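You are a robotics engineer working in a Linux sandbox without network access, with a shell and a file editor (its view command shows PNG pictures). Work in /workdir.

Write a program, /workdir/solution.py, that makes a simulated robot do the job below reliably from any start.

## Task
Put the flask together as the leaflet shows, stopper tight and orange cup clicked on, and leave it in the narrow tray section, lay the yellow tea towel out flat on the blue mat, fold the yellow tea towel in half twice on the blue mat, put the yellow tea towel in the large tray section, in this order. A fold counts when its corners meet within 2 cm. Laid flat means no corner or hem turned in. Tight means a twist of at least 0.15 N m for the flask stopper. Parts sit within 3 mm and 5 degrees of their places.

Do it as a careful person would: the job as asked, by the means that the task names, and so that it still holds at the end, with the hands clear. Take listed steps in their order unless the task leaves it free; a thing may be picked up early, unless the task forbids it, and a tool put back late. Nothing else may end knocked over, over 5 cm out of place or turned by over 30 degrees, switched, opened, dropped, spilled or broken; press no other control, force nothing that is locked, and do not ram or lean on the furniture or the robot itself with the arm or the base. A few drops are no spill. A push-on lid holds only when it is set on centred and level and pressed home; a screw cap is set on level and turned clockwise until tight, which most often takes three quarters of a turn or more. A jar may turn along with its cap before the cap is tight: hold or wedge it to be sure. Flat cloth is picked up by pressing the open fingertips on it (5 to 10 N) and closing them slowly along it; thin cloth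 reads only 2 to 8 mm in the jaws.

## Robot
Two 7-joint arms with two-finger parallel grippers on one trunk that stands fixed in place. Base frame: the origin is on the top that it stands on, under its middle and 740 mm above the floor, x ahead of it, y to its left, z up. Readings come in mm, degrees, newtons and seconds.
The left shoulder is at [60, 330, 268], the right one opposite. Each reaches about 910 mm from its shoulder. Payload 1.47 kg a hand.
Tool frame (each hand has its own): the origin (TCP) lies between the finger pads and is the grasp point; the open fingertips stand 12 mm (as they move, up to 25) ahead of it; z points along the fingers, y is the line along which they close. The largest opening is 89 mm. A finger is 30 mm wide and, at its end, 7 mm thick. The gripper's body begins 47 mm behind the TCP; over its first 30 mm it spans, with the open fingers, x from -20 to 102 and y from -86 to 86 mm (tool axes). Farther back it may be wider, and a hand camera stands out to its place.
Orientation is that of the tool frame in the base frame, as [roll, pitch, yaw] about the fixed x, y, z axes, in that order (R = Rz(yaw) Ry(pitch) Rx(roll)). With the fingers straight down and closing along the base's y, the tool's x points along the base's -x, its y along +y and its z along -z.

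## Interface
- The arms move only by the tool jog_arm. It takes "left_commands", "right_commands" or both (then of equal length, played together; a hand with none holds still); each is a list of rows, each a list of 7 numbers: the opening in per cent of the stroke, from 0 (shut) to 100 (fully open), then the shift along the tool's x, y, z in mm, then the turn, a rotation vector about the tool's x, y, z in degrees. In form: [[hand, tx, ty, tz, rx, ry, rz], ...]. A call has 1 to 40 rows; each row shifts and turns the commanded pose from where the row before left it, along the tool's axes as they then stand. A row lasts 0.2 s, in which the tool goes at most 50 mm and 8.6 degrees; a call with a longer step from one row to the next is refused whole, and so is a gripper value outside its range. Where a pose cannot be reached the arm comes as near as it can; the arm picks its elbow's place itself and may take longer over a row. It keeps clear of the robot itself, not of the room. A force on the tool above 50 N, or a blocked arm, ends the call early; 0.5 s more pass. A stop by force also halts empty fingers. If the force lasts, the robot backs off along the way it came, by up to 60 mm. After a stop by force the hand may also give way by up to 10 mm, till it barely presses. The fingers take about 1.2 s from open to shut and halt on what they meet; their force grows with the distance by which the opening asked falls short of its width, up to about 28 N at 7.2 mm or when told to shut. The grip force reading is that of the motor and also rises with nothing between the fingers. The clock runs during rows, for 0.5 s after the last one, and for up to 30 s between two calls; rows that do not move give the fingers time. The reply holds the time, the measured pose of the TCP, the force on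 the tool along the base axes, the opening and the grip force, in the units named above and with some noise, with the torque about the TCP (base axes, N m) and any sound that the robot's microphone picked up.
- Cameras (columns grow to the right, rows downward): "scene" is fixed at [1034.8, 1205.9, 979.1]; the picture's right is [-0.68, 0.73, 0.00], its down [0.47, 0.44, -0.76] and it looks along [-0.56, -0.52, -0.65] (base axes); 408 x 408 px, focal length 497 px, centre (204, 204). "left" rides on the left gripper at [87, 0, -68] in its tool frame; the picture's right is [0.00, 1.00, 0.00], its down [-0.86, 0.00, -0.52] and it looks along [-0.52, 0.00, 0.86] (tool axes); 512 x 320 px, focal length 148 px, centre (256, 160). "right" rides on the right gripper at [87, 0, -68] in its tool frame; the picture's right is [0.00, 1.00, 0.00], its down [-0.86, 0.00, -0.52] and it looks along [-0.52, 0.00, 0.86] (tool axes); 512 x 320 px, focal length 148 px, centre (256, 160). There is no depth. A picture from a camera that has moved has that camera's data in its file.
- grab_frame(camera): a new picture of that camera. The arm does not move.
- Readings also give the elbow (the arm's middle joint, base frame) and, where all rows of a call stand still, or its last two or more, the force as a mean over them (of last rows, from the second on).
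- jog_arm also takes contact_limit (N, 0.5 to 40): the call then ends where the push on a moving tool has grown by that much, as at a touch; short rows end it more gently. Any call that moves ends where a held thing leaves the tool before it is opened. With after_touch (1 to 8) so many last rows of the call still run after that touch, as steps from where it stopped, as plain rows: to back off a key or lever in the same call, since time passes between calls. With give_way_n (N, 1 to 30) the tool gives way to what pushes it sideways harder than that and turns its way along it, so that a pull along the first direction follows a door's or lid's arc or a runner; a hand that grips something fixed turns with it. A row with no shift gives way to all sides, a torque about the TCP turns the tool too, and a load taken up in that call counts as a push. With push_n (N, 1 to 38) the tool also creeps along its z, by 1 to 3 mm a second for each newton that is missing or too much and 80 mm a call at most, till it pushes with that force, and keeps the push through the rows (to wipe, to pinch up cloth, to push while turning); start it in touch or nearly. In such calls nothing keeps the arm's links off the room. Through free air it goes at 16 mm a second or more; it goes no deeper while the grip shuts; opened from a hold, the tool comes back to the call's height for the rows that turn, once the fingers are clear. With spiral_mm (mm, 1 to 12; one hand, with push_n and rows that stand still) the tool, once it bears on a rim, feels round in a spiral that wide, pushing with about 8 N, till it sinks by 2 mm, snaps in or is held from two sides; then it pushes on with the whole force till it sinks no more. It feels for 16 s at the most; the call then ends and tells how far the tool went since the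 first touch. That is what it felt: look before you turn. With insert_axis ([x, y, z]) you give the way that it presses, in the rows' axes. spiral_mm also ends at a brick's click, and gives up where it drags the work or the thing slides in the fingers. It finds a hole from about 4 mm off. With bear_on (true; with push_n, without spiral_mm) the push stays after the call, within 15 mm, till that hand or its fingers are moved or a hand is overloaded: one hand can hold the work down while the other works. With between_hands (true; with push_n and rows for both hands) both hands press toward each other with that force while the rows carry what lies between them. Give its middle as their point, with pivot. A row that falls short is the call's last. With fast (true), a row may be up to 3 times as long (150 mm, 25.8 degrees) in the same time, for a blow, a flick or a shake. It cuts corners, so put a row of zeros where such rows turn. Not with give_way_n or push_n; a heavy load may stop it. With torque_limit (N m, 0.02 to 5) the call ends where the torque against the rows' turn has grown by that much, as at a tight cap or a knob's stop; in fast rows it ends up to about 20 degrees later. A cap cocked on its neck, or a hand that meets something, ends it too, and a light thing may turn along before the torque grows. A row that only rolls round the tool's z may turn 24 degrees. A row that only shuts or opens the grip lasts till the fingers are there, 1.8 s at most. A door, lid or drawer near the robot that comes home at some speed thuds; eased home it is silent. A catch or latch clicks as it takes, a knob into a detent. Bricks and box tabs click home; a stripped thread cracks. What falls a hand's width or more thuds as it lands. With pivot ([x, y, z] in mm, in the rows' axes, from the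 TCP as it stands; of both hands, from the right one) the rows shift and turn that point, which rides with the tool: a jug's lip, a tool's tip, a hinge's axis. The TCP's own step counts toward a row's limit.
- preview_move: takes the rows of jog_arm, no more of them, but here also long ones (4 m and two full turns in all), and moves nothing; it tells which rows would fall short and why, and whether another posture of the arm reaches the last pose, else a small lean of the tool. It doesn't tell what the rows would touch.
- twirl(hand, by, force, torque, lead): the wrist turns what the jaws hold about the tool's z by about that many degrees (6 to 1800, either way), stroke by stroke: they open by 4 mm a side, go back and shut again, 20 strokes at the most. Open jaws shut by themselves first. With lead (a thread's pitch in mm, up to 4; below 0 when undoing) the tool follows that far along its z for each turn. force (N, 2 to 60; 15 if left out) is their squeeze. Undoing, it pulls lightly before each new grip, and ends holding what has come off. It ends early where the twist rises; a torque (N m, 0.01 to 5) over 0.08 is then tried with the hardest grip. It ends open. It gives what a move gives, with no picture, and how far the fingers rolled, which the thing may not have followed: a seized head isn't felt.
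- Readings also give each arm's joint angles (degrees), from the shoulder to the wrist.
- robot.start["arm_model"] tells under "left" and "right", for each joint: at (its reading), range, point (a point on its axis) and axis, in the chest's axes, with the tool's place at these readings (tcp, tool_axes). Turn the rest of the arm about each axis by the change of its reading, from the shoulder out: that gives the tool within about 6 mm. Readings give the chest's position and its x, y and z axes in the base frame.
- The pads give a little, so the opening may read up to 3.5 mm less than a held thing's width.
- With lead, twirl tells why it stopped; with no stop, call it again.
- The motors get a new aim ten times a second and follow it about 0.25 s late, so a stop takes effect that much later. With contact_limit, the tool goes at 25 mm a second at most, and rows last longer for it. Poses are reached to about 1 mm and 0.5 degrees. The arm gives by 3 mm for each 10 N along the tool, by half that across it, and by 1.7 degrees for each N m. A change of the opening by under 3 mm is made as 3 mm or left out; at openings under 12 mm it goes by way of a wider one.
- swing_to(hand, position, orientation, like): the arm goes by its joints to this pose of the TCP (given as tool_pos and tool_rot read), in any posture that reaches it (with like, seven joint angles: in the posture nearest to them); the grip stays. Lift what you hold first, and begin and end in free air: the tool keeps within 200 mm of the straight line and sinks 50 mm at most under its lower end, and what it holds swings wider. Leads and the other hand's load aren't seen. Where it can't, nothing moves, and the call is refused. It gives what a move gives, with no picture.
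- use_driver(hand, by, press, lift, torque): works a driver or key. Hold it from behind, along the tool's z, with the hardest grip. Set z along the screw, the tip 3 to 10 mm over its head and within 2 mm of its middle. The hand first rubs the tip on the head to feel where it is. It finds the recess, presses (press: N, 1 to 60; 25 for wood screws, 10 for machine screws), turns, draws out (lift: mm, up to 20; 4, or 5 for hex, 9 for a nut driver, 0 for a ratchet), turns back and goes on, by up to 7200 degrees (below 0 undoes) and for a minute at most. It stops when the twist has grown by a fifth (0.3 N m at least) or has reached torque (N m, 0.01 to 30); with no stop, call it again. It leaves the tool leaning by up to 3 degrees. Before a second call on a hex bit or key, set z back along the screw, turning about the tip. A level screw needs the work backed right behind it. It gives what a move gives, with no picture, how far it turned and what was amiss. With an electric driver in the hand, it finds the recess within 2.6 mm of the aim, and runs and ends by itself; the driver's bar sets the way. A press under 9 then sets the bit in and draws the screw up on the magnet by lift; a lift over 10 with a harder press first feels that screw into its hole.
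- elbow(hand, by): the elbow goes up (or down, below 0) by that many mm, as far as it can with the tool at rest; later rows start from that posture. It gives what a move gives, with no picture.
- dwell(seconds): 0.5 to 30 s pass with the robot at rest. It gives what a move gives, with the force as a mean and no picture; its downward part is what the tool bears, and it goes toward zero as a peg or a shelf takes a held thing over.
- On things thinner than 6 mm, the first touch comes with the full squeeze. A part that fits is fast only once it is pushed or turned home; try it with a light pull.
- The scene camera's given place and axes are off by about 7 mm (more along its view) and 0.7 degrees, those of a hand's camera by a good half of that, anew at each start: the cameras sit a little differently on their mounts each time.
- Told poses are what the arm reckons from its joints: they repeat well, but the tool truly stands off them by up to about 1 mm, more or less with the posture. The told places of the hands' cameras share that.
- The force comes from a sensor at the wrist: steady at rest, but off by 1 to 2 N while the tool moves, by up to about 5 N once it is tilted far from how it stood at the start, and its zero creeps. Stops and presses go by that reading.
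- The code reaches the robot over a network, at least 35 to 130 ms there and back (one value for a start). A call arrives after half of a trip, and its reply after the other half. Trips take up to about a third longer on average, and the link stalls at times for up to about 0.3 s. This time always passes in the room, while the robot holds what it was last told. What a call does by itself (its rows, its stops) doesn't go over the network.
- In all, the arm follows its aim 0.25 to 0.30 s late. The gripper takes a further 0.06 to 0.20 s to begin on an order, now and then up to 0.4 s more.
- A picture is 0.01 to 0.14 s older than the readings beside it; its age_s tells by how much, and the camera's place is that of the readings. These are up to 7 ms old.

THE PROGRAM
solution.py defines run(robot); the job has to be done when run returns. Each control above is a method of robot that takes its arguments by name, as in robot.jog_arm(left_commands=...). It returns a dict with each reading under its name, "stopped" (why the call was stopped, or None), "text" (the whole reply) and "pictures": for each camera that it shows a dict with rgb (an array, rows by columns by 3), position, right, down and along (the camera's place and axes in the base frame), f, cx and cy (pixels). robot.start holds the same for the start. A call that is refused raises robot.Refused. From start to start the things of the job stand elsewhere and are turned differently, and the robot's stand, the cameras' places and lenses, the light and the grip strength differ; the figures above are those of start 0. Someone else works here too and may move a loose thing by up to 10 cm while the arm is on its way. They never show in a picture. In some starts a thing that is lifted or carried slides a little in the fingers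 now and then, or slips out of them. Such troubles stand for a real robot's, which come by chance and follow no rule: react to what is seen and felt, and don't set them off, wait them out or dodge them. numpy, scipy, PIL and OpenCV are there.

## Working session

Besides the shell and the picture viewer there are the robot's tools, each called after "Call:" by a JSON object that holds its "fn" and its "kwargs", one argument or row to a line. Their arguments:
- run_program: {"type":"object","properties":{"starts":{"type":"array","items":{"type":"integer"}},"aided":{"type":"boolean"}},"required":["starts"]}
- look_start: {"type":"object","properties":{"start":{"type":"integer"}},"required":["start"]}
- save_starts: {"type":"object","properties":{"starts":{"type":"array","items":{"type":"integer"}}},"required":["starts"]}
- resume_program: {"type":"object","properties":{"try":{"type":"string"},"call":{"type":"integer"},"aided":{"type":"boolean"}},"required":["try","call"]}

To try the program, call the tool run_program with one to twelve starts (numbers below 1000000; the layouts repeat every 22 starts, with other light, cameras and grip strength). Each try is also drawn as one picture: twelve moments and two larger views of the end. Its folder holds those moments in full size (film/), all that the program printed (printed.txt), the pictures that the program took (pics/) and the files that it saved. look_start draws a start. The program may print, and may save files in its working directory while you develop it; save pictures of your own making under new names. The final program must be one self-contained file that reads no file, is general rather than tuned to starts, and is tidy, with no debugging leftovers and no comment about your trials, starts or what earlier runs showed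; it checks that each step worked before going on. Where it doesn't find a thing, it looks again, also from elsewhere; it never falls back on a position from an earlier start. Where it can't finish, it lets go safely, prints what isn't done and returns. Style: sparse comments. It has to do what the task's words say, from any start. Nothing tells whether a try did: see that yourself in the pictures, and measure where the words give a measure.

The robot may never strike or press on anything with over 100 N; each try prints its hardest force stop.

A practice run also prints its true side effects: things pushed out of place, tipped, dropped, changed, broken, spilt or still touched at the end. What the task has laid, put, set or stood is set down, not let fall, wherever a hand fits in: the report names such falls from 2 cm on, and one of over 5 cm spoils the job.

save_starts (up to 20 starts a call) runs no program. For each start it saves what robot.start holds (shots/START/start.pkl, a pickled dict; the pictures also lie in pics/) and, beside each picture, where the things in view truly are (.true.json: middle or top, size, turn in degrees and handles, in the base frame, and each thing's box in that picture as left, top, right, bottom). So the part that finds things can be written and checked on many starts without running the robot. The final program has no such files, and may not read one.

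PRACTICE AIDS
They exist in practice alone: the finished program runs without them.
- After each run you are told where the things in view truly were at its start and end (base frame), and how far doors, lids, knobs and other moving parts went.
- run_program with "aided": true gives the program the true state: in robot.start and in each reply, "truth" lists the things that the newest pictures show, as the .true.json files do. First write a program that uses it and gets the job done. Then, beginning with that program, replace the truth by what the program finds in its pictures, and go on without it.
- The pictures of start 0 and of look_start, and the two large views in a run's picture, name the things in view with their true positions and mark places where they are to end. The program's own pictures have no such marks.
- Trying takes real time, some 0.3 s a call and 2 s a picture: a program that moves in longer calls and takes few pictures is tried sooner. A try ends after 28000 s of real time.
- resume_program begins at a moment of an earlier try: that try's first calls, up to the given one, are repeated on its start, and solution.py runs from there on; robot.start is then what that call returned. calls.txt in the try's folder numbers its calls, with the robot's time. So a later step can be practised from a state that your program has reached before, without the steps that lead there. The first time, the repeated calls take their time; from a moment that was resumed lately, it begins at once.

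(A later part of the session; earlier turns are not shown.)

Call:
{"fn": "run_program", "kwargs": {
  "starts": [141,142,143,144,145,146,147,148,149,150,151,152],
  "aided": false
}}

```text
start 141: the program ran to its end; ended at 1641 s after 859 calls; force stops 0; side effects: none; picture: runs/067_start141/film.png
truly, at the start (base frame, mm): narrow tray section top [149.0, 815.0, 6.0], turned 93.0 degrees; flask body middle [136.0, 630.0, 68.0], turned -138.0 degrees; tea strainer middle [483.0, 784.0, 21.0], turned -160.0 degrees; white cup middle [359.0, 660.0, 20.0], turned 93.0 degrees; flask stopper middle [441.0, 619.0, 16.0], turned 165.0 degrees; orange cup middle [237.0, 642.0, 26.0], turned 90.0 degrees; yellow tea towel middle [239.0, 373.0, 21.0], its own corners [[265.0, 339.0, 2.0], [193.0, 292.0, 4.0], [263.0, 346.0, 50.0], [353.0, 489.0, 2.0]], 24% lying open; blue mat top [267.0, 327.0, 1.0], turned 90.0 degrees; large tray section top [318.0, 822.0, 6.0], turned 93.0 degrees; flask leaflet middle [-46.0, 698.0, 133.0], turned 82.0 degrees; green shorts middle [281.0, -72.0, 30.0], its own corners (two of the hem, then the upper outer ends) [[232.0, -30.0, 1.0], [252.0, -138.0, 1.0], [270.0, -158.0, 35.0], [178.0, -68.0, 2.0]], the middle of its top edge [308.0, -154.0, 49.0], 23% lying open; picnic tray middle [276.0, 820.0, 14.0], turned 93.0 degrees
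truly, at the end (base frame, mm): narrow tray section top [149.0, 815.0, 6.0], turned 93.0 degrees; flask body middle [149.0, 861.0, 74.0], turned -135.0 degrees; orange cup middle [149.0, 861.0, 144.0], turned 9.0 degrees; yellow tea towel middle [321.0, 820.0, 9.0], its own corners [[430.0, 756.0, 14.0], [429.0, 756.0, 12.0], [423.0, 756.0, 17.0], [412.0, 769.0, 10.0]], 26% lying open; blue mat top [267.0, 327.0, 1.0], turned 90.0 degrees; large tray section top [318.0, 822.0, 6.0], turned 93.0 degrees; picnic tray middle [276.0, 821.0, 14.0], turned 93.0 degrees; green shorts middle [281.0, -72.0, 30.0], its own corners (two of the hem, then the upper outer ends) [[232.0, -30.0, 1.0], [252.0, -138.0, 1.0], [270.0, -158.0, 35.0], [178.0, -68.0, 2.0]], the middle of its top edge [308.0, -154.0, 49.0], 23% lying open; long divider middle [172.0, 1161.0, 27.0], turned 180.0 degrees; short divider middle [172.0, 1193.0, 27.0], turned 180.0 degrees; folded beige shorts middle [286.0, -433.0, 24.0], turned 91.0 degrees; flask leaflet middle [-46.0, 698.0, 133.0], turned 82.0 degrees; short divider middle [172.0, 1225.0, 27.0], turned 180.0 degrees; divider stand middle [172.0, 1225.0, 10.0], turned 90.0 degrees; folded blue shorts middle [294.0, -430.0, 8.0], turned 89.0 degrees

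start 142: the program ran to its end; ended at 756 s after 378 calls; force stops 0; side effects: none; picture: runs/067_start142/film.png
truly, at the start (base frame, mm): narrow tray section top [138.0, 748.0, 6.0], turned 92.0 degrees; flask body middle [129.0, 578.0, 68.0], turned -172.0 degrees; tea strainer middle [462.0, 602.0, 21.0], turned -44.0 degrees; white cup middle [320.0, 592.0, 20.0], turned 96.0 degrees; flask stopper middle [382.0, 592.0, 16.0], turned 90.0 degrees; orange cup middle [237.0, 592.0, 26.0], turned 90.0 degrees; yellow tea towel middle [296.0, 328.0, 18.0], its own corners [[337.0, 298.0, 2.0], [254.0, 252.0, 2.0], [164.0, 336.0, 2.0], [371.0, 480.0, 2.0]], 32% lying open; blue mat top [267.0, 277.0, 1.0], turned 90.0 degrees; large tray section top [307.0, 753.0, 6.0], turned 92.0 degrees; flask leaflet middle [-58.0, 624.0, 133.0], turned 93.0 degrees; green shorts middle [281.0, -122.0, 30.0], its own corners (two of the hem, then the upper outer ends) [[232.0, -80.0, 1.0], [252.0, -188.0, 1.0], [270.0, -208.0, 35.0], [178.0, -118.0, 2.0]], the middle of its top edge [308.0, -204.0, 49.0], 23% lying open; picnic tray middle [265.0, 752.0, 14.0], turned 92.0 degrees
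truly, at the end (base frame, mm): narrow tray section top [138.0, 748.0, 6.0], turned 92.0 degrees; flask body middle [138.0, 793.0, 74.0], turned -170.0 degrees; orange cup middle [138.0, 793.0, 144.0], turned 160.0 degrees; yellow tea towel middle [312.0, 753.0, 9.0], its own corners [[427.0, 702.0, 12.0], [426.0, 702.0, 14.0], [428.0, 711.0, 7.0], [430.0, 707.0, 9.0]], 27% lying open; blue mat top [267.0, 277.0, 1.0], turned 90.0 degrees; large tray section top [307.0, 753.0, 6.0], turned 92.0 degrees; picnic tray middle [265.0, 752.0, 14.0], turned 92.0 degrees; green shorts middle [281.0, -122.0, 30.0], its own corners (two of the hem, then the upper outer ends) [[232.0, -80.0, 1.0], [252.0, -188.0, 1.0], [270.0, -208.0, 35.0], [178.0, -118.0, 2.0]], the middle of its top edge [308.0, -204.0, 49.0], 23% lying open; long divider middle [172.0, 1111.0, 27.0], turned 180.0 degrees; short divider middle [172.0, 1143.0, 27.0], turned -180.0 degrees; flask leaflet middle [-58.0, 624.0, 133.0], turned 93.0 degrees; short divider middle [172.0, 1175.0, 27.0], turned -180.0 degrees

start 143: the program ran to its end; ended at 1513 s after 731 calls; force stops 0; side effects: none; picture: runs/067_start143/film.png
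truly, at the start (base frame, mm): narrow tray section top [174.0, 823.0, 6.0], turned 89.0 degrees; flask body middle [131.0, 649.0, 68.0], turned 99.0 degrees; tea strainer middle [407.0, 676.0, 21.0], turned -167.0 degrees; white cup middle [321.0, 642.0, 20.0], turned 55.0 degrees; flask stopper middle [414.0, 596.0, 16.0], turned 168.0 degrees; orange cup middle [236.0, 632.0, 26.0], turned 90.0 degrees; yellow tea towel middle [265.0, 394.0, 18.0], its own corners [[315.0, 359.0, 2.0], [261.0, 300.0, 2.0], [253.0, 391.0, 51.0], [295.0, 577.0, 2.0]], 30% lying open; blue mat top [267.0, 327.0, 1.0], turned 90.0 degrees; large tray section top [343.0, 819.0, 6.0], turned 89.0 degrees; flask leaflet middle [-61.0, 664.0, 133.0], turned 86.0 degrees; green shorts middle [281.0, -72.0, 30.0], its own corners (two of the hem, then the upper outer ends) [[232.0, -30.0, 1.0], [252.0, -138.0, 1.0], [270.0, -158.0, 35.0], [178.0, -68.0, 2.0]], the middle of its top edge [308.0, -154.0, 49.0], 23% lying open; picnic tray middle [301.0, 820.0, 14.0], turned 89.0 degrees
truly, at the end (base frame, mm): narrow tray section top [174.0, 823.0, 6.0], turned 89.0 degrees; flask body middle [178.0, 871.0, 74.0], turned 106.0 degrees; orange cup middle [178.0, 871.0, 144.0], turned 90.0 degrees; yellow tea towel middle [391.0, 329.0, 6.0], its own corners [[493.0, 549.0, 1.0], [247.0, 511.0, 17.0], [304.0, 141.0, 2.0], [494.0, 129.0, 4.0]], 84% lying open; blue mat top [267.0, 327.0, 1.0], turned 90.0 degrees; large tray section top [343.0, 819.0, 6.0], turned 89.0 degrees
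Not finished: the towel is not folded and in the tray (the towel could not be laid out flat).

start 144: the program ran to its end; ended at 797 s after 390 calls; force stops 0; side effects: none; picture: runs/067_start144/film.png
truly, at the start (base frame, mm): narrow tray section top [135.0, 767.0, 6.0], turned 92.0 degrees; flask body middle [128.0, 595.0, 68.0], turned -129.0 degrees; tea strainer middle [470.0, 622.0, 21.0], turned 179.0 degrees; white cup middle [325.0, 591.0, 20.0], turned 90.0 degrees; flask stopper middle [404.0, 615.0, 16.0], turned 105.0 degrees; orange cup middle [227.0, 599.0, 26.0], turned 65.0 degrees; yellow tea towel middle [309.0, 352.0, 22.0], its own corners [[358.0, 311.0, 2.0], [261.0, 276.0, 2.0], [333.0, 340.0, 49.0], [401.0, 507.0, 2.0]], 28% lying open; blue mat top [267.0, 277.0, 1.0], turned 90.0 degrees; large tray section top [304.0, 774.0, 6.0], turned 92.0 degrees; flask leaflet middle [-52.0, 670.0, 133.0], turned 86.0 degrees; green shorts middle [281.0, -122.0, 30.0], its own corners (two of the hem, then the upper outer ends) [[232.0, -80.0, 1.0], [252.0, -188.0, 1.0], [270.0, -208.0, 35.0], [178.0, -118.0, 2.0]], the middle of its top edge [308.0, -204.0, 49.0], 23% lying open; picnic tray middle [262.0, 772.0, 14.0], turned 92.0 degrees
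truly, at the end (base frame, mm): narrow tray section top [135.0, 767.0, 6.0], turned 92.0 degrees; flask body middle [135.0, 813.0, 74.0], turned -135.0 degrees; orange cup middle [135.0, 813.0, 144.0], turned 115.0 degrees; yellow tea towel middle [310.0, 779.0, 11.0], its own corners [[428.0, 734.0, 9.0], [429.0, 738.0, 10.0], [422.0, 741.0, 7.0], [421.0, 738.0, 8.0]], 26% lying open; blue mat top [267.0, 277.0, 1.0], turned 90.0 degrees; large tray section top [304.0, 774.0, 6.0], turned 92.0 degrees; picnic tray middle [262.0, 772.0, 14.0], turned 92.0 degrees; green shorts middle [281.0, -122.0, 30.0], its own corners (two of the hem, then the upper outer ends) [[232.0, -80.0, 1.0], [252.0, -188.0, 1.0], [270.0, -208.0, 35.0], [178.0, -118.0, 2.0]], the middle of its top edge [308.0, -204.0, 49.0], 23% lying open; long divider middle [172.0, 1111.0, 27.0], turned 180.0 degrees; short divider middle [172.0, 1143.0, 27.0], turned 180.0 degrees; flask leaflet middle [-52.0, 670.0, 133.0], turned 86.0 degrees; short divider middle [172.0, 1175.0, 27.0], turned 180.0 degrees; divider stand middle [172.0, 1175.0, 10.0], turned 90.0 degrees

start 145: the program ran to its end; ended at 75 s after 43 calls; force stops 0; side effects: none; picture: runs/067_start145/film.png
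truly, at the start (base frame, mm): narrow tray section top [175.0, 823.0, 6.0], turned 93.0 degrees; flask body middle [120.0, 658.0, 68.0], turned -94.0 degrees; tea strainer middle [450.0, 644.0, 21.0], turned -120.0 degrees; white cup middle [319.0, 632.0, 20.0], turned 102.0 degrees; flask stopper middle [393.0, 649.0, 16.0], turned 77.0 degrees; orange cup middle [201.0, 645.0, 26.0], turned 98.0 degrees; yellow tea towel middle [289.0, 390.0, 20.0], its own corners [[330.0, 377.0, 2.0], [289.0, 297.0, 3.0], [311.0, 383.0, 42.0], [320.0, 551.0, 2.0]], 26% lying open; blue mat top [267.0, 327.0, 1.0], turned 90.0 degrees; large tray section top [344.0, 832.0, 6.0], turned 93.0 degrees; flask leaflet middle [-86.0, 649.0, 133.0], turned 90.0 degrees; green shorts middle [281.0, -72.0, 30.0], its own corners (two of the hem, then the upper outer ends) [[232.0, -30.0, 1.0], [252.0, -138.0, 1.0], [270.0, -158.0, 35.0], [178.0, -68.0, 2.0]], the middle of its top edge [308.0, -154.0, 49.0], 23% lying open; picnic tray middle [302.0, 830.0, 14.0], turned 93.0 degrees
truly, at the end (base frame, mm): narrow tray section top [175.0, 823.0, 6.0], turned 93.0 degrees; flask body middle [435.0, 202.0, 69.0], turned -174.0 degrees; tea strainer middle [450.0, 644.0, 21.0], turned -120.0 degrees; white cup middle [319.0, 632.0, 20.0], turned 102.0 degrees; flask stopper middle [393.0, 649.0, 16.0], turned 77.0 degrees; orange cup middle [201.0, 645.0, 26.0], turned 98.0 degrees; yellow tea towel middle [289.0, 390.0, 20.0], its own corners [[330.0, 377.0, 2.0], [289.0, 297.0, 3.0], [311.0, 383.0, 42.0], [320.0, 551.0, 2.0]], 26% lying open; blue mat top [267.0, 327.0, 1.0], turned 90.0 degrees; large tray section top [344.0, 832.0, 6.0], turned 93.0 degrees
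Not finished: the flask is not together and in the tray, and the towel is not laid out, folded and stowed (the right hand does not reach [469.   5. 210.]).

start 146: the program ran to its end; ended at 314 s after 194 calls; force stops 0; side effects: none; picture: runs/067_start146/film.png
truly, at the start (base frame, mm): narrow tray section top [149.0, 790.0, 6.0], turned 90.0 degrees; flask body middle [136.0, 625.0, 68.0], turned -32.0 degrees; tea strainer middle [458.0, 636.0, 21.0], turned 97.0 degrees; white cup middle [309.0, 632.0, 20.0], turned 91.0 degrees; flask stopper middle [373.0, 637.0, 16.0], turned -154.0 degrees; orange cup middle [237.0, 623.0, 26.0], turned 172.0 degrees; yellow tea towel middle [284.0, 381.0, 22.0], its own corners [[330.0, 365.0, 2.0], [276.0, 287.0, 2.0], [311.0, 390.0, 53.0], [295.0, 526.0, 2.0]], 24% lying open; blue mat top [267.0, 327.0, 1.0], turned 90.0 degrees; large tray section top [318.0, 790.0, 6.0], turned 90.0 degrees; flask leaflet middle [-78.0, 678.0, 133.0], turned 90.0 degrees; green shorts middle [281.0, -72.0, 30.0], its own corners (two of the hem, then the upper outer ends) [[232.0, -30.0, 1.0], [252.0, -138.0, 1.0], [270.0, -158.0, 35.0], [178.0, -68.0, 2.0]], the middle of its top edge [308.0, -154.0, 49.0], 23% lying open; picnic tray middle [276.0, 790.0, 14.0], turned 90.0 degrees
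truly, at the end (base frame, mm): narrow tray section top [149.0, 790.0, 6.0], turned 90.0 degrees; flask body middle [402.0, 246.0, 29.0], turned -167.0 degrees; tea strainer middle [465.0, 329.0, 12.0], turned -33.0 degrees; white cup middle [309.0, 632.0, 20.0], turned 91.0 degrees; flask stopper middle [373.0, 637.0, 16.0], turned -154.0 degrees; orange cup middle [237.0, 623.0, 26.0], turned 172.0 degrees; yellow tea towel middle [284.0, 381.0, 22.0], its own corners [[330.0, 365.0, 2.0], [276.0, 287.0, 2.0], [311.0, 390.0, 53.0], [295.0, 526.0, 2.0]], 24% lying open; blue mat top [267.0, 327.0, 1.0], turned 90.0 degrees; large tray section top [318.0, 790.0, 6.0], turned 90.0 degrees; green shorts middle [281.0, -72.0, 30.0], its own corners (two of the hem, then the upper outer ends) [[232.0, -30.0, 1.0], [252.0, -138.0, 1.0], [270.0, -158.0, 35.0], [178.0, -68.0, 2.0]], the middle of its top edge [308.0, -154.0, 49.0], 23% lying open
Not finished: the flask is not together and in the tray, and the towel is not laid out, folded and stowed (the strainer was not found).

start 147: the program ran to its end; ended at 1148 s after 575 calls; force stops 0; side effects: none; picture: runs/067_start147/film.png
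truly, at the start (base frame, mm): narrow tray section top [158.0, 829.0, 6.0], turned 84.0 degrees; flask body middle [135.0, 643.0, 68.0], turned 93.0 degrees; tea strainer middle [480.0, 614.0, 21.0], turned 31.0 degrees; white cup middle [318.0, 637.0, 20.0], turned 96.0 degrees; flask stopper middle [390.0, 653.0, 16.0], turned 177.0 degrees; orange cup middle [231.0, 635.0, 26.0], turned 93.0 degrees; yellow tea towel middle [231.0, 423.0, 21.0], its own corners [[259.0, 395.0, 2.0], [186.0, 344.0, 2.0], [239.0, 411.0, 42.0], [272.0, 566.0, 2.0]], 23% lying open; blue mat top [267.0, 327.0, 1.0], turned 90.0 degrees; large tray section top [326.0, 812.0, 6.0], turned 84.0 degrees; flask leaflet middle [-47.0, 656.0, 133.0], turned 93.0 degrees; picnic tray middle [284.0, 816.0, 14.0], turned 84.0 degrees; green shorts middle [281.0, -72.0, 30.0], its own corners (two of the hem, then the upper outer ends) [[232.0, -30.0, 1.0], [252.0, -138.0, 1.0], [270.0, -158.0, 35.0], [178.0, -68.0, 2.0]], the middle of its top edge [308.0, -154.0, 49.0], 23% lying open
truly, at the end (base frame, mm): narrow tray section top [158.0, 829.0, 6.0], turned 84.0 degrees; flask body middle [163.0, 872.0, 74.0], turned 75.0 degrees; orange cup middle [163.0, 872.0, 144.0], turned -16.0 degrees; yellow tea towel middle [330.0, 813.0, 11.0], its own corners [[431.0, 740.0, 12.0], [428.0, 738.0, 17.0], [428.0, 748.0, 7.0], [427.0, 742.0, 9.0]], 26% lying open; blue mat top [267.0, 327.0, 1.0], turned 90.0 degrees; large tray section top [326.0, 812.0, 6.0], turned 84.0 degrees; picnic tray middle [284.0, 816.0, 14.0], turned 84.0 degrees; green shorts middle [281.0, -72.0, 30.0], its own corners (two of the hem, then the upper outer ends) [[232.0, -30.0, 1.0], [252.0, -138.0, 1.0],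 [270.0, -158.0, 35.0], [178.0, -68.0, 2.0]], the middle of its top edge [308.0, -154.0, 49.0], 23% lying open; long divider middle [172.0, 1161.0, 27.0], turned 180.0 degrees; short divider middle [172.0, 1193.0, 27.0], turned 180.0 degrees; folded beige shorts middle [286.0, -433.0, 24.0], turned 91.0 degrees; folded blue shorts middle [294.0, -430.0, 8.0], turned 89.0 degrees; flask leaflet middle [-47.0, 656.0, 133.0], turned 93.0 degrees

start 148: the program ran to its end; ended at 231 s after 143 calls; force stops 0; side effects: none; picture: runs/067_start148/film.png
truly, at the start (base frame, mm): narrow tray section top [138.0, 829.0, 6.0], turned 87.0 degrees; flask body middle [116.0, 644.0, 68.0], turned -44.0 degrees; tea strainer middle [450.0, 677.0, 21.0], turned 90.0 degrees; white cup middle [338.0, 649.0, 20.0], turned 99.0 degrees; flask stopper middle [408.0, 594.0, 16.0], turned 120.0 degrees; orange cup middle [224.0, 640.0, 26.0], turned 88.0 degrees; yellow tea towel middle [269.0, 352.0, 21.0], its own corners [[315.0, 305.0, 3.0], [224.0, 270.0, 4.0], [270.0, 329.0, 55.0], [381.0, 471.0, 2.0]], 25% lying open; blue mat top [267.0, 327.0, 1.0], turned 90.0 degrees; large tray section top [307.0, 821.0, 6.0], turned 87.0 degrees; flask leaflet middle [-52.0, 699.0, 133.0], turned 87.0 degrees; green shorts middle [281.0, -72.0, 30.0], its own corners (two of the hem, then the upper outer ends) [[232.0, -30.0, 1.0], [252.0, -138.0, 1.0], [270.0, -158.0, 35.0], [178.0, -68.0, 2.0]], the middle of its top edge [308.0, -154.0, 49.0], 23% lying open; picnic tray middle [265.0, 823.0, 14.0], turned 87.0 degrees
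truly, at the end (base frame, mm): narrow tray section top [138.0, 829.0, 6.0], turned 87.0 degrees; flask body middle [435.0, 205.0, 69.0], turned -125.0 degrees; tea strainer middle [434.0, 204.0, 126.0], turned 57.0 degrees; white cup middle [338.0, 649.0, 20.0], turned 99.0 degrees; flask stopper middle [432.0, 268.0, 17.0], turned 68.0 degrees; orange cup middle [224.0, 640.0, 26.0], turned 88.0 degrees; yellow tea towel middle [269.0, 352.0, 21.0], its own corners [[315.0, 305.0, 3.0], [224.0, 270.0, 4.0], [270.0, 329.0, 55.0], [381.0, 471.0, 2.0]], 25% lying open; blue mat top [267.0, 327.0, 1.0], turned 90.0 degrees; large tray section top [307.0, 821.0, 6.0], turned 87.0 degrees; green shorts middle [281.0, -72.0, 30.0], its own corners (two of the hem, then the upper outer ends) [[232.0, -30.0, 1.0], [252.0, -138.0, 1.0], [270.0, -158.0, 35.0], [178.0, -68.0, 2.0]], the middle of its top edge [308.0, -154.0, 49.0], 23% lying open
Not finished: the flask is not together and in the tray, and the towel is not laid out, folded and stowed (the stopper was not found).

start 149: the program ran to its end; ended at 743 s after 371 calls; force stops 0; side effects: none; picture: runs/067_start149/film.png
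truly, at the start (base frame, mm): narrow tray section top [172.0, 830.0, 6.0], turned 88.0 degrees; flask body middle [128.0, 652.0, 68.0], turned -20.0 degrees; tea strainer middle [414.0, 673.0, 21.0], turned -101.0 degrees; white cup middle [287.0, 634.0, 20.0], turned 95.0 degrees; flask stopper middle [380.0, 619.0, 16.0], turned -177.0 degrees; orange cup middle [213.0, 640.0, 26.0], turned 89.0 degrees; yellow tea towel middle [282.0, 376.0, 18.0], its own corners [[333.0, 358.0, 2.0], [281.0, 281.0, 2.0], [179.0, 363.0, 2.0], [316.0, 547.0, 2.0]], 30% lying open; blue mat top [267.0, 327.0, 1.0], turned 90.0 degrees; large tray section top [341.0, 824.0, 6.0], turned 88.0 degrees; flask leaflet middle [-51.0, 660.0, 133.0], turned 89.0 degrees; green shorts middle [281.0, -72.0, 30.0], its own corners (two of the hem, then the upper outer ends) [[232.0, -30.0, 1.0], [252.0, -138.0, 1.0], [270.0, -158.0, 35.0], [178.0, -68.0, 2.0]], the middle of its top edge [308.0, -154.0, 49.0], 23% lying open; picnic tray middle [299.0, 825.0, 14.0], turned 88.0 degrees
truly, at the end (base frame, mm): narrow tray section top [172.0, 830.0, 6.0], turned 88.0 degrees; flask body middle [173.0, 879.0, 74.0], turned -15.0 degrees; orange cup middle [173.0, 879.0, 144.0], turned 89.0 degrees; yellow tea towel middle [342.0, 825.0, 9.0], its own corners [[447.0, 759.0, 13.0], [443.0, 756.0, 13.0], [452.0, 762.0, 9.0], [451.0, 760.0, 12.0]], 26% lying open; blue mat top [267.0, 327.0, 1.0], turned 90.0 degrees; large tray section top [341.0, 824.0, 6.0], turned 88.0 degrees; picnic tray middle [299.0, 825.0, 14.0], turned 88.0 degrees; green shorts middle [281.0, -72.0, 30.0], its own corners (two of the hem, then the upper outer ends) [[232.0, -30.0, 1.0], [252.0, -138.0, 1.0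], [270.0, -158.0, 35.0], [178.0, -68.0, 2.0]], the middle of its top edge [308.0, -154.0, 49.0], 23% lying open; long divider middle [172.0, 1161.0, 27.0], turned 180.0 degrees; folded beige shorts middle [286.0, -433.0, 24.0], turned 91.0 degrees; folded blue shorts middle [294.0, -430.0, 8.0], turned 89.0 degrees; short divider middle [172.0, 1225.0, 27.0], turned 180.0 degrees

start 150: the program ran to its end; ended at 833 s after 414 calls; force stops 0; side effects: none; picture: runs/067_start150/film.png
truly, at the start (base frame, mm): narrow tray section top [142.0, 826.0, 6.0], turned 91.0 degrees; flask body middle [112.0, 646.0, 68.0], turned 37.0 degrees; tea strainer middle [464.0, 669.0, 21.0], turned 69.0 degrees; white cup middle [414.0, 608.0, 21.0], turned -88.0 degrees; flask stopper middle [344.0, 643.0, 16.0], turned -1.0 degrees; orange cup middle [259.0, 636.0, 26.0], turned 91.0 degrees; yellow tea towel middle [291.0, 354.0, 21.0], its own corners [[334.0, 321.0, 2.0], [238.0, 284.0, 2.0], [261.0, 337.0, 66.0], [382.0, 510.0, 2.0]], 27% lying open; blue mat top [267.0, 327.0, 1.0], turned 90.0 degrees; large tray section top [311.0, 829.0, 6.0], turned 91.0 degrees; flask leaflet middle [-52.0, 694.0, 133.0], turned 93.0 degrees; green shorts middle [281.0, -72.0, 30.0], its own corners (two of the hem, then the upper outer ends) [[232.0, -30.0, 1.0], [252.0, -138.0, 1.0], [270.0, -158.0, 35.0], [178.0, -68.0, 2.0]], the middle of its top edge [308.0, -154.0, 49.0], 23% lying open; picnic tray middle [269.0, 828.0, 14.0], turned 91.0 degrees
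truly, at the end (base frame, mm): narrow tray section top [142.0, 826.0, 6.0], turned 91.0 degrees; flask body middle [142.0, 875.0, 74.0], turned 45.0 degrees; orange cup middle [142.0, 875.0, 144.0], turned 129.0 degrees; yellow tea towel middle [319.0, 833.0, 9.0], its own corners [[433.0, 775.0, 7.0], [426.0, 772.0, 8.0], [431.0, 771.0, 12.0], [427.0, 768.0, 12.0]], 26% lying open; blue mat top [267.0, 327.0, 1.0], turned 90.0 degrees; large tray section top [311.0, 829.0, 6.0], turned 91.0 degrees; picnic tray middle [269.0, 828.0, 14.0], turned 91.0 degrees; green shorts middle [281.0, -72.0, 30.0], its own corners (two of the hem, then the upper outer ends) [[232.0, -30.0, 1.0], [252.0, -138.0, 1.0], [270.0, -158.0, 35.0], [178.0, -68.0, 2.0]], the middle of its top edge [308.0, -154.0, 49.0], 23% lying open; long divider middle [172.0, 1161.0, 27.0], turned 180.0 degrees; short divider middle [172.0, 1193.0, 27.0], turned -180.0 degrees; folded beige shorts middle [286.0, -433.0, 24.0], turned 91.0 degrees; short divider middle [172.0, 1225.0, 27.0], turned -180.0 degrees; flask leaflet middle [-52.0, 694.0, 133.0], turned 93.0 degrees; folded blue shorts middle [294.0, -430.0, 8.0], turned 89.0 degrees

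start 151: the program ran to its end; ended at 770 s after 393 calls; force stops 0; side effects: none; picture: runs/067_start151/film.png
truly, at the start (base frame, mm): narrow tray section top [158.0, 763.0, 6.0], turned 92.0 degrees; flask body middle [145.0, 584.0, 68.0], turned -56.0 degrees; tea strainer middle [328.0, 618.0, 21.0], turned 49.0 degrees; white cup middle [462.0, 594.0, 20.0], turned -23.0 degrees; flask stopper middle [364.0, 556.0, 16.0], turned 92.0 degrees; orange cup middle [261.0, 597.0, 26.0], turned 0.0 degrees; yellow tea towel middle [277.0, 322.0, 17.0], its own corners [[305.0, 285.0, 2.0], [222.0, 251.0, 2.0], [173.0, 357.0, 2.0], [409.0, 437.0, 2.0]], 32% lying open; blue mat top [267.0, 277.0, 1.0], turned 90.0 degrees; large tray section top [326.0, 767.0, 6.0], turned 92.0 degrees; flask leaflet middle [-47.0, 622.0, 133.0], turned 91.0 degrees; green shorts middle [281.0, -122.0, 30.0], its own corners (two of the hem, then the upper outer ends) [[232.0, -80.0, 1.0], [252.0, -188.0, 1.0], [270.0, -208.0, 35.0], [178.0, -118.0, 2.0]], the middle of its top edge [308.0, -204.0, 49.0], 23% lying open; picnic tray middle [284.0, 766.0, 14.0], turned 92.0 degrees
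truly, at the end (base frame, mm): narrow tray section top [158.0, 763.0, 6.0], turned 92.0 degrees; flask body middle [157.0, 810.0, 74.0], turned -52.0 degrees; orange cup middle [157.0, 810.0, 144.0], turned 50.0 degrees; yellow tea towel middle [338.0, 776.0, 9.0], its own corners [[446.0, 709.0, 7.0], [445.0, 713.0, 10.0], [451.0, 725.0, 7.0], [449.0, 720.0, 8.0]], 27% lying open; blue mat top [267.0, 277.0, 1.0], turned 90.0 degrees; large tray section top [326.0, 768.0, 6.0], turned 92.0 degrees; picnic tray middle [284.0, 766.0, 14.0], turned 92.0 degrees; green shorts middle [281.0, -122.0, 30.0], its own corners (two of the hem, then the upper outer ends) [[232.0, -80.0, 1.0], [252.0, -188.0, 1.0], [270.0, -208.0, 35.0], [178.0, -118.0, 2.0]], the middle of its top edge [308.0, -204.0, 49.0], 23% lying open; long divider middle [172.0, 1111.0, 27.0], turned 180.0 degrees; short divider middle [172.0, 1143.0, 27.0], turned 180.0 degrees; short divider middle [172.0, 1175.0, 27.0], turned 180.0 degrees; flask leaflet middle [-47.0, 622.0, 133.0], turned 91.0 degrees

start 152: the program ran to its end; ended at 791 s after 410 calls; force stops 0; side effects: none; picture: runs/067_start152/film.png
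truly, at the start (base frame, mm): narrow tray section top [145.0, 821.0, 6.0], turned 91.0 degrees; flask body middle [145.0, 660.0, 68.0], turned 76.0 degrees; tea strainer middle [459.0, 668.0, 21.0], turned -154.0 degrees; white cup middle [307.0, 633.0, 20.0], turned 93.0 degrees; flask stopper middle [381.0, 658.0, 16.0], turned 87.0 degrees; orange cup middle [236.0, 643.0, 26.0], turned 85.0 degrees; yellow tea towel middle [281.0, 424.0, 18.0], its own corners [[301.0, 397.0, 2.0], [241.0, 341.0, 2.0], [296.0, 432.0, 42.0], [291.0, 579.0, 2.0]], 29% lying open; blue mat top [267.0, 327.0, 1.0], turned 90.0 degrees; large tray section top [314.0, 826.0, 6.0], turned 91.0 degrees; flask leaflet middle [-72.0, 688.0, 133.0], turned 87.0 degrees; green shorts middle [281.0, -72.0, 30.0], its own corners (two of the hem, then the upper outer ends) [[232.0, -30.0, 1.0], [252.0, -138.0, 1.0], [270.0, -158.0, 35.0], [178.0, -68.0, 2.0]], the middle of its top edge [308.0, -154.0, 49.0], 23% lying open; picnic tray middle [272.0, 824.0, 14.0], turned 91.0 degrees
truly, at the end (base frame, mm): narrow tray section top [145.0, 821.0, 6.0], turned 91.0 degrees; flask body middle [145.0, 866.0, 74.0], turned 75.0 degrees; orange cup middle [145.0, 866.0, 144.0], turned 78.0 degrees; yellow tea towel middle [316.0, 823.0, 10.0], its own corners [[424.0, 767.0, 13.0], [423.0, 765.0, 14.0], [432.0, 769.0, 9.0], [398.0, 763.0, 9.0]], 26% lying open; blue mat top [267.0, 327.0, 1.0], turned 90.0 degrees; large tray section top [314.0, 826.0, 6.0], turned 91.0 degrees; picnic tray middle [272.0, 825.0, 14.0], turned 91.0 degrees; green shorts middle [281.0, -72.0, 30.0], its own corners (two of the hem, then the upper outer ends) [[232.0, -30.0, 1.0], [252.0, -138.0, 1.0],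 [270.0, -158.0, 35.0], [178.0, -68.0, 2.0]], the middle of its top edge [308.0, -154.0, 49.0], 23% lying open; long divider middle [172.0, 1161.0, 27.0], turned 180.0 degrees; short divider middle [172.0, 1193.0, 27.0], turned 180.0 degrees; folded beige shorts middle [286.0, -433.0, 24.0], turned 91.0 degrees; short divider middle [172.0, 1225.0, 27.0], turned 180.0 degrees; divider stand middle [172.0, 1225.0, 10.0], turned 90.0 degrees; folded blue shorts middle [294.0, -430.0, 8.0], turned 89.0 degrees
```

```bash
cd /workdir && for s in 145 146 148; do echo "== $s"; ls runs/067_start$s runs/067_start$s/pics | tr '\n' ' '; echo; tail -n 14 runs/067_start$s/calls.txt | cut -c1-220; done
```

```text
== 145
runs/067_start145: calls.txt film film.png pics printed.txt solution.py  runs/067_start145/pics: 000_left.json 000_left.png 000_right.json 000_right.png 000_scene.json 000_scene.png 002_left.json 002_left.png 004_left.json 004_left.png 007_right.json 007_right.png 009_right.json 009_right.png 012_right.json 012_right.png 016_left.json 016_left.png 018_left.json 018_left.png 021_left.json 021_left.png 026_left.json 026_left.png 029_left.json 029_left.png 046_left.json 046_left.png 049_left.json 049_left.png 
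30 54.5 s elbow
31 55.6 s jog_arm
32 56.7 s jog_arm
33 59.5 s jog_arm
34 60.7 s jog_arm
35 62.2 s jog_arm
36 63.6 s swing_to
37 63.7 s grab_frame
38 68.1 s swing_to
39 68.2 s grab_frame
40 69.5 s jog_arm
41 71.8 s jog_arm
42 72.7 s jog_arm
43 75.0 s jog_arm
== 146
runs/067_start146: calls.txt film film.png pics printed.txt solution.py  runs/067_start146/pics: 000_left.json 000_left.png 000_right.json 000_right.png 000_scene.json 000_scene.png 002_left.json 002_left.png 005_left.json 005_left.png 007_right.json 007_right.png 010_right.json 010_right.png 012_right.json 012_right.png 016_left.json 016_left.png 019_left.json 019_left.png 021_left.json 021_left.png 026_left.json 026_left.png 029_left.json 029_left.png 048_left.json 048_left.png 051_left.json 051_left.png 059_left.json 059_left.png 062_left.json 062_left.png 066_left.json 066_left.png 069_left.json 069_left.png 080_left.json 080_left.png 083_left.json 083_left.png 086_left.json 086_left.png 088_left.json 088_left.png 091_left.json 091_left.png 093_left.json 093_left.png 097_left.json 097_left.png 099_left.json 099_left.png 112_left.json 112_left.png 116_left.json 116_left.png 118_left.json 118_left.png 120_left.json 120_left.png 123_left.json 123_left.png 126_left.json 126_left.png 129_left.json 129_left.png 142_left.json 142_left.png 145_left.json 145_left.png 147_left.json 147_left.png 150_left.json 150_left.png 152_left.json 152_left.png 155_left.json 155_left.png 158_left.json 158_left.png 172_left.json 172_left.png 176_left.json 176_left.png 178_left.json 178_left.png 180_left.json 180_left.png 182_left.json 182_left.png 186_left.json 186_left.png 189_left.json 189_left.png 191_left.json 191_left.png 193_left.json 193_left.png 196_left.json 196_left.png 199_left.json 199_left.png 202_left.json 202_left.png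 204_left.json 204_left.png 207_left.json 207_left.png 209_left.json 209_left.png 212_left.json 212_left.png 214_left.json 214_left.png 218_left.json 218_left.png 220_left.json 220_left.png 222_left.json 222_left.png 224_left.json 224_left.png 
181 293.2 s grab_frame
182 294.4 s jog_arm
183 298.2 s swing_to
184 298.3 s grab_frame
185 300.9 s swing_to
186 301.0 s grab_frame
187 303.5 s swing_to
188 303.6 s grab_frame
189 306.8 s swing_to
190 306.9 s grab_frame
191 308.4 s jog_arm
192 310.6 s jog_arm
193 312.1 s jog_arm
194 314.3 s jog_arm
== 148
runs/067_start148: calls.txt film film.png pics printed.txt solution.py  runs/067_start148/pics: 000_left.json 000_left.png 000_right.json 000_right.png 000_scene.json 000_scene.png 002_left.json 002_left.png 004_left.json 004_left.png 007_right.json 007_right.png 009_right.json 009_right.png 011_right.json 011_right.png 015_left.json 015_left.png 018_left.json 018_left.png 020_left.json 020_left.png 025_left.json 025_left.png 028_left.json 028_left.png 047_left.json 047_left.png 050_left.json 050_left.png 058_left.json 058_left.png 061_left.json 061_left.png 065_left.json 065_left.png 068_left.json 068_left.png 094_left.json 094_left.png 096_left.json 096_left.png 113_left.json 113_left.png 116_left.json 116_left.png 119_left.json 119_left.png 121_left.json 121_left.png 123_left.json 123_left.png 127_left.json 127_left.png 130_left.json 130_left.png 132_left.json 132_left.png 135_left.json 135_left.png 137_left.json 137_left.png 141_left.json 141_left.png 144_left.json 144_left.png 146_left.json 146_left.png 149_left.json 149_left.png 151_left.json 151_left.png 154_left.json 154_left.png 157_left.json 157_left.png 160_left.json 160_left.png 162_left.json 162_left.png 164_left.json 164_left.png 167_left.json 167_left.png 
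130 210.4 s grab_frame
131 211.6 s jog_arm
132 215.4 s swing_to
133 215.4 s grab_frame
134 218.0 s swing_to
135 218.1 s grab_frame
136 220.6 s swing_to
137 220.6 s grab_frame
138 223.9 s swing_to
139 223.9 s grab_frame
140 225.2 s jog_arm
141 227.4 s jog_arm
142 228.6 s jog_arm
143 231.0 s jog_arm
```

```bash
cd /workdir && grep -n "^class \|^def " solution.py | sed -n 1,200p | tr '\n' ';' | cut -c1-2500; echo; sed -n 790,1137p solution.py
```

```text
15:class Trouble(Exception):;21:def unit(v):;26:def dist(a, b):;30:def at(xy, z):;34:def heading(v):;38:def direction(angle):;42:def wrap(angle, period=360.0):;46:def turn(rotvec):;50:def rotvec(matrix):;54:def frame(z, x):;60:def down(yaw, lean=0.0, toward=0.0):;71:class Chain:;121:class Arms:;288:def fingers(width):;293:def tips_at(point, rot):;299:class Lens:;307:class View:;344:class Grid:;371:def chroma(colours):;377:def disc(radius):;381:def morph(mask, operation, radius):;385:class Box:;411:def balance(views):;425:def vote(views, test, z=0, grid=TABLE):;435:def is_yellow(warm, red):;442:def rough_mat(views):;457:def mat_edges(view, mat, reach):;486:def calibrate(views, mat, learn_mat):;512:class Part(NamedTuple):;524:def is_grey(warm, red):;528:def is_green(warm, red):;532:def is_orange(warm, red):;545:def roundness(view, grid, z, radius, width):;561:def peak(grid, score):;571:def part_map(views, part, grid):;580:def find_parts(views, parts, taken=()):;594:def find_top(view, part, near, z):;608:def is_brown(warm, red):;612:def large_section(tray):;616:def find_tray(views, earlier=None):;649:def divider_contrast(views, tray):;663:def is_cream(warm, red):;667:def towel_mask(view, mat, z=3):;678:def largest_patch(mask, weight):;684:class Shape:;705:class Heap(Shape):;745:class Sheet(Shape):;826:class Bench:;902:class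 FlaskWork:;1147:class Grasp(NamedTuple):;1153:class TowelWork:;1624:def run(robot):;

            on_hem = (short[:, axis] < 40) & (short[:, 1 - axis] > 45) & (short[:, 1 - axis] < 100)
            if on_hem.any():
                meet[axis] = np.median(local[on_hem, axis])
        return self.box.world(meet * signs)

    def gap(self, signs):
        """How much cloth is missing at a corner."""
        return float((self.square_corner(signs) - self.corner(signs)) @ unit(np.asarray(signs) @ self.box.axes))

    def fits(self, widths, lengths):
        """Whether the cloth keeps within a range of widths and a range of lengths."""
        return all(low <= least and most <= high for (least, most), (low, high) in zip(self.spans, (widths, lengths)))

    def is_flat(self, slack):
        """A turned hem shortens the towel across it, a turned corner along its diagonal."""
        return (self.fits(*np.add.outer(TOWEL, (-slack, 16))) and min(self.diagonals) > np.hypot(*TOWEL) + 4 - 2 * slack
                and max(self.gap(c) for c in CORNERS) < slack + 3 and self.flaps < 0.115 * slack)

    def is_strip(self):
        """Halves that miss each other make the strip wider by half of what they miss."""
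        return self.fits((130, 158), (410, 450)) and max(self.gap((1, s)) for s in (-1, 1)) < 12 and self.flaps < 1.6

    def is_packet(self, corner, slack, give):
        """Layers that have shifted or are tucked under change the packet's size or put it out of square."""
        square = min(self.diagonals) > 247 and np.ptp(self.diagonals) < 10.5
        return (self.fits((130, 159 + give), (202 - 4 * give, 228 + give)) and self.spans[1][1] > 212 and square
                and self.gap(np.sign(self.box.local(corner))) < 10 and self.flaps < 0.115 * slack)


# ---------------------------------------------------------------- the work place

PARK = at((330, -120), 300), down(50)
LEFT_VIEWS = [((330, 600, 260), 90), ((350, 620, 260), 0), ((330, 600, 240), -90), ((345, 380, 360), 0)]
RIGHT_VIEWS = [((350, 130, 240), 90), ((350, 130, 300), 0), ((380, 100, 200), -70)]


class Bench:
    """The arms with their cameras, and where the mat and the tray are."""

    def __init__(self, robot):
        self.arms = Arms(robot)
        self.lens = {LEFT: Lens(), RIGHT: Lens()}
        self.mat = self.tray = None

    def look(self, hand):
        return View(self.arms.picture(hand), self.lens[hand])

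    def tour(self, hand, poses, shift=(0, 0, 0)):
        views = []
        for pos, yaw in poses:
            self.arms.rise(hand, 240 if self.arms.pos(hand)[0] > 200 else 330)
            self.arms.swing(hand, np.add(pos, shift), down(yaw))
            views.append(self.look(hand))
        return views

    def park(self):
        if dist(self.arms.pos(RIGHT), PARK[0]) > 20:
            self.arms.rise(RIGHT, 170)
            self.arms.swing(RIGHT, *PARK)

    def survey(self):
        """Look the table over with both hands and true up their cameras; gives the left hand's views."""
        views = self.tour(LEFT, LEFT_VIEWS[:2])
        others = self.tour(RIGHT, RIGHT_VIEWS)
        self.park()
        views += self.tour(LEFT, LEFT_VIEWS[2:])
        close = self.tour(LEFT, [((400, 400, 180), 130)])
        balance(views)
        balance(others)
        for shift in (30, -40, 40), (-30, 40, 80), None:
            try:
                self.mat = calibrate(views + close, rough_mat(views), learn_mat=True)
                self.tray = find_tray(views)
                break
            except Trouble:
                if shift is None:
                    raise
                views = self.tour(LEFT, LEFT_VIEWS, shift)
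        calibrate(others, self.mat, learn_mat=False)
        return views

    def check_tray(self):
        """Look whether the tray has been moved; a new place counts once two looks agree on it."""
        places = [self.tray]
        for attempt in range(4):
            try:
                tray = find_tray(self.tour(LEFT, LEFT_VIEWS[:2], shift=(0, 60 - 30 * attempt, 15 * attempt)), self.tray)
            except Trouble:
                continue
            for place in places:
                if dist(tray.centre, place.centre) < 12 and abs(wrap(tray.yaw - place.yaw)) < 6:
                    self.tray = place
                    return
            places.append(tray)

    def let_go(self):
        """Set down whatever the left hand holds, open both hands and draw them back."""
        arms = self.arms
        if arms.grip[LEFT] == 0 and arms.width(LEFT) > 1:
            arms.feel(LEFT, 30, 4)
        for hand in BOTH:
            arms.set_grip({hand: min(arms.width(hand) + 30, 89)})
            arms.shift([hand], -80 * arms.rot(hand)[:, 2], UP * 100, step=25)


# ---------------------------------------------------------------- the flask

HOLD_HEADING, HOLD_HEIGHT = 100.0, 65.0
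WORK_YAW = HOLD_HEADING - 180
CLEAR = 235         # TCP height at which an empty hand passes over the flask


class FlaskWork:
    """The left hand builds the flask on a free spot while the right hand holds its body."""

    def __init__(self, bench, views):
        self.bench, self.arms = bench, bench.arms
        self.places = find_parts(views, PARTS)
        self.loose = list(PARTS)
        self.spot = self.neck = None
        self.foot = 0.0
        self.in_hand = np.zeros(3)
        self.towel = TABLE.xy[towel_mask(views[-1], bench.mat)]

    def free_spot(self):
        things = np.vstack([self.towel[::7], *self.places.values()])
        low = self.bench.mat.corner((0, -1))[1]

        def room(xy):
            hand = xy - np.outer(np.arange(0, 200, 20), direction(HOLD_HEADING))
            return min(np.linalg.norm(things[:, None] - hand, axis=2).min(), 120) - 0.2 * dist(xy, (435, low + 140))

        return max((np.array([x, y]) for x in (420, 435, 470) for y in np.arange(low + 90, 300, 15)), key=room)

    def inspect(self, part, near, top):
        """Two pictures half a turn apart give a top's middle in line with the tool; None if it is not there."""
        arms, found = self.arms, []
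        outward = arms.outward(LEFT, near)
        now = wrap(heading(arms.rot(LEFT)[:, 0]) - arms.outward(LEFT, arms.pos(LEFT)))
        if arms.width(LEFT) < 60:
            arms.set_grip({LEFT: 89})
        for side in (90, -90) if now > 0 else (-90, 90):
            try:
                arms.travel(LEFT, at(near, top + 90), down(outward + side), over=CLEAR)
            except Trouble:
                return None
            found.append(find_top(self.bench.look(LEFT), part, near, top))
            if found[-1] is None:
                return None
        return np.mean(found, axis=0) if dist(*found) < 12 else None

    def locate(self, part):
        for attempt in range(4):
            if part in self.places:
                xy = self.inspect(part, self.places[part], part.height)
                if xy is not None:
                    self.places[part] = xy
                    return xy
            views = self.bench.tour(LEFT, LEFT_VIEWS, shift=(25 * attempt, -30 * attempt, 0))
            self.places = find_parts(views, self.loose, [] if self.neck is None else [(self.neck, 45)])
        raise Trouble(f'the {part.name} was not found')

    def grasp_yaw(self, part, xy, opening, failed):
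        """The turn of the hand that leaves its fingers most room."""
        def room(yaw):
            tips = np.array([xy + direction(yaw + 90) * side * (opening / 2 + out) + direction(yaw) * along
                             for side in (-1, 1) for out in (0, 12) for along in (-15, 0, 15)])
            gaps = [np.linalg.norm(tips - place, axis=1).min() - other.width / 2
                    for other, place in self.places.items() if other is not part]
            shunned = any(abs(yaw - other) < 35 for other in failed)
            return min(14, self.bench.tray.outside(tips).min(), *gaps) - 0.02 * abs(yaw) - 50 * shunned
        return 0 if part is BODY else max(range(-70, 101, 10), key=room)

    def holds(self, part):
        return abs(self.arms.width(LEFT) - part.width + 1) < 4

    def grasp(self, part, top, yaw, opening):
        arms = self.arms
        arms.swing(LEFT, at(top, top[2] + 40), down(yaw))
        arms.set_grip({LEFT: opening})
        if arms.feel(LEFT, top[2] - part.depth + fingers(part.width), 4):
            arms.shift([LEFT], UP * 3)
        if top[2] - arms.pos(LEFT)[2] + fingers(part.width) > part.depth / 2:
            arms.set_grip({LEFT: 0})
            if self.holds(part):
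                self.in_hand = arms.rot(LEFT).T @ (top - arms.pos(LEFT)) * (1, 0, 1)
                return True
            arms.set_grip({LEFT: opening})
        arms.rise(LEFT, top[2] + 90)
        return False

    def pick(self, part):
        opening, yaws = min(part.width + 24, 89), []
        for _ in range(5):
            xy = self.locate(part)
            yaws.append(self.grasp_yaw(part, xy, opening, yaws))
            if self.grasp(part, at(xy, part.height), yaws[-1], opening):
                return
        raise Trouble(f'the {part.name} could not be gripped')

    def carry(self, part, top, yaw):
        """Bring the held part's top to a place, just clear of the other things; tell whether it is still held."""
        arms, rot = self.arms, down(yaw)
        goal = top - rot @ self.in_hand
        low = 66 + part.height + self.in_hand[2]
        turning = goal[:2] + direction(HOLD_HEADING) * (165 if goal[2] > low else 0)
        arms.rise(LEFT, low)
        for pos in at(turning, low), at(turning, goal[2]), goal:
            if self.holds(part):
                arms.go(LEFT, pos, rot, step=28, around=True, hold=1)
                arms.tidy(LEFT)
        return self.holds(part)

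    def top_held(self):
        return self.arms.pos(LEFT)[2] - self.in_hand[2]

    def let_go(self, part):
        self.arms.set_grip({LEFT: min(part.width + 20, 89)})
        self.arms.shift([LEFT], UP * (45 - self.in_hand[2]), step=25)

    def stand(self, part, xy, floor, yaw):
        """Carry the held part to a place and stand it there."""
        if not self.carry(part, at(xy, floor + part.height + 40), yaw):
            return False
        self.arms.feel(LEFT, floor + part.height + self.in_hand[2] - 6, 4)
        held = self.holds(part)
        self.let_go(part)
        return held

    def hold_pose(self, back, z):
        along = at(direction(HOLD_HEADING), 0)
        return at(self.spot, z) - along * back, frame(along, UP)

    def set_up(self):
        """Stand the body on a free spot and take it in the right hand."""
        arms = self.arms
        self.spot = self.free_spot()
        self.foot = 1.0 if self.bench.mat.outside(self.spot) < 25 else 0.0
        for _ in range(4):
            self.pick(BODY)
            if self.stand(BODY, self.spot, self.foot, WORK_YAW):
                self.places[BODY] = self.spot
                if dist(self.locate(BODY), self.spot) < 20:
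                    break
        else:
            raise Trouble('the flask body could not be stood on a free spot')
        self.spot = self.places.pop(BODY)
        self.loose.remove(BODY)
        arms.swing(RIGHT, *self.hold_pose(200, 210))
        arms.go(RIGHT, *self.hold_pose(75, HOLD_HEIGHT), step=30)
        arms.go(RIGHT, *self.hold_pose(6, HOLD_HEIGHT), step=5, contact_limit=5)
        arms.set_grip({RIGHT: 0})
        if abs(arms.width(RIGHT) - BODY.width) > 5:
            raise Trouble('the right hand missed the flask')
        self.neck = self.inspect(BODY, self.spot, self.foot + BODY.height)
        if self.neck is None:
            raise Trouble('the neck of the flask was not found')

    def set_on(self, part, stack):
        """Fetch a part and lower it onto the flask, whose top is at `stack`."""
        arms = self.arms
        for _ in range(4):
            self.pick(part)
            if self.carry(part, at(self.neck, self.foot + stack + part.height + 14), WORK_YAW):
                break
        else:
            raise Trouble(f'the {part.name} keeps slipping away')
        goal = self.foot + part.set_on
        arms.feel(LEFT, goal + self.in_hand[2] - (0 if part is STRAINER else 4), 8, step=3)
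        for _ in range(2):
            if self.top_held() > goal + 5:
                arms.push(LEFT, 9, spiral_mm=4)

    def press(self, part, force):
        """Press on the flask's top with the shut fingertips; tell whether the part is home."""
        arms = self.arms
        arms.go(LEFT, at(self.neck, self.foot + part.set_on + 45))
        arms.set_grip({LEFT: 0})
        arms.feel(LEFT, self.foot + part.home + 18, 2)
        if force:
            arms.push(LEFT, force)
        top = arms.tips(LEFT)[2] - self.foot
        arms.shift([LEFT], UP * 35)
        return abs(top - part.home) < 2.5

    def screw(self):
        """Turn the held stopper until it is tight."""
        arms = self.arms
        arms.push(LEFT, 8)
        for _ in range(3):
            arms.call('twirl', {LEFT: None}, hand=LEFT, by=1000, force=28, torque=0.3, lead=3)
            if 'torque asked for' in arms.state['text']:
                return
        raise Trouble('the stopper does not come tight')

    def fit(self, part, stack):
        self.set_on(part, stack)
        if part is STOPPER:
            self.screw()
        if part is ORANGE_CUP:
            self.arms.push(LEFT, 14)
        self.let_go(part)
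        if not self.press(part, 26 if part is ORANGE_CUP else 0):
            raise Trouble(f'the {part.name} does not sit in its place')
        self.loose.remove(part)
        self.places.pop(part, None)

    def free_right_hand(self):
        self.arms.set_grip({RIGHT: 89})
        self.arms.move({RIGHT: [self.hold_pose(75, HOLD_HEIGHT), self.hold_pose(200, 210)]}, step=30)
        self.arms.swing(RIGHT, *PARK)

    def find_flask(self, *guesses):
        """Find the standing flask at one of some (place, floor), or else anywhere on the table."""
        for xy, floor in guesses:
            self.neck, self.foot = self.inspect(FLASK, xy, floor + FLASK.height), floor
            if self.neck is not None:
                return
        self.loose, self.places = [FLASK], {}
        self.neck, self.foot = self.locate(FLASK), 0.0

    def stow(self):
        arms, bench = self.arms, self.bench
        bench.check_tray()
        for attempt in range(4):
            place = bench.tray.world((NARROW_AT, 45))
            arms.set_grip({LEFT: 82})
            arms.travel(LEFT, at(self.neck, CLEAR + 30), down(WORK_YAW), over=CLEAR + 30)
            held = self.grasp(FLASK, at(self.neck, self.foot + FLASK.height), WORK_YAW, 82)
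            if attempt == 0:
                self.free_right_hand()
            stood = held and self.stand(FLASK, place, TRAY_FLOOR, 0)
            self.find_flask(*[(place, TRAY_FLOOR), (self.neck, self.foot)][::1 if stood else -1])
            if not (stood and self.press(ORANGE_CUP, 0)) and not self.press(ORANGE_CUP, 20):
                raise Trouble('the orange cup has come off its seat')
            if self.foot == TRAY_FLOOR and dist(self.neck, place) < 15:
                return
        raise Trouble('the flask does not stand in the narrow section')

    def run(self):
        self.set_up()
        stack = BODY.height
        for part in STRAINER, STOPPER, WHITE_CUP, ORANGE_CUP:
            self.fit(part, stack)
            stack = part.home
        self.stow()
```

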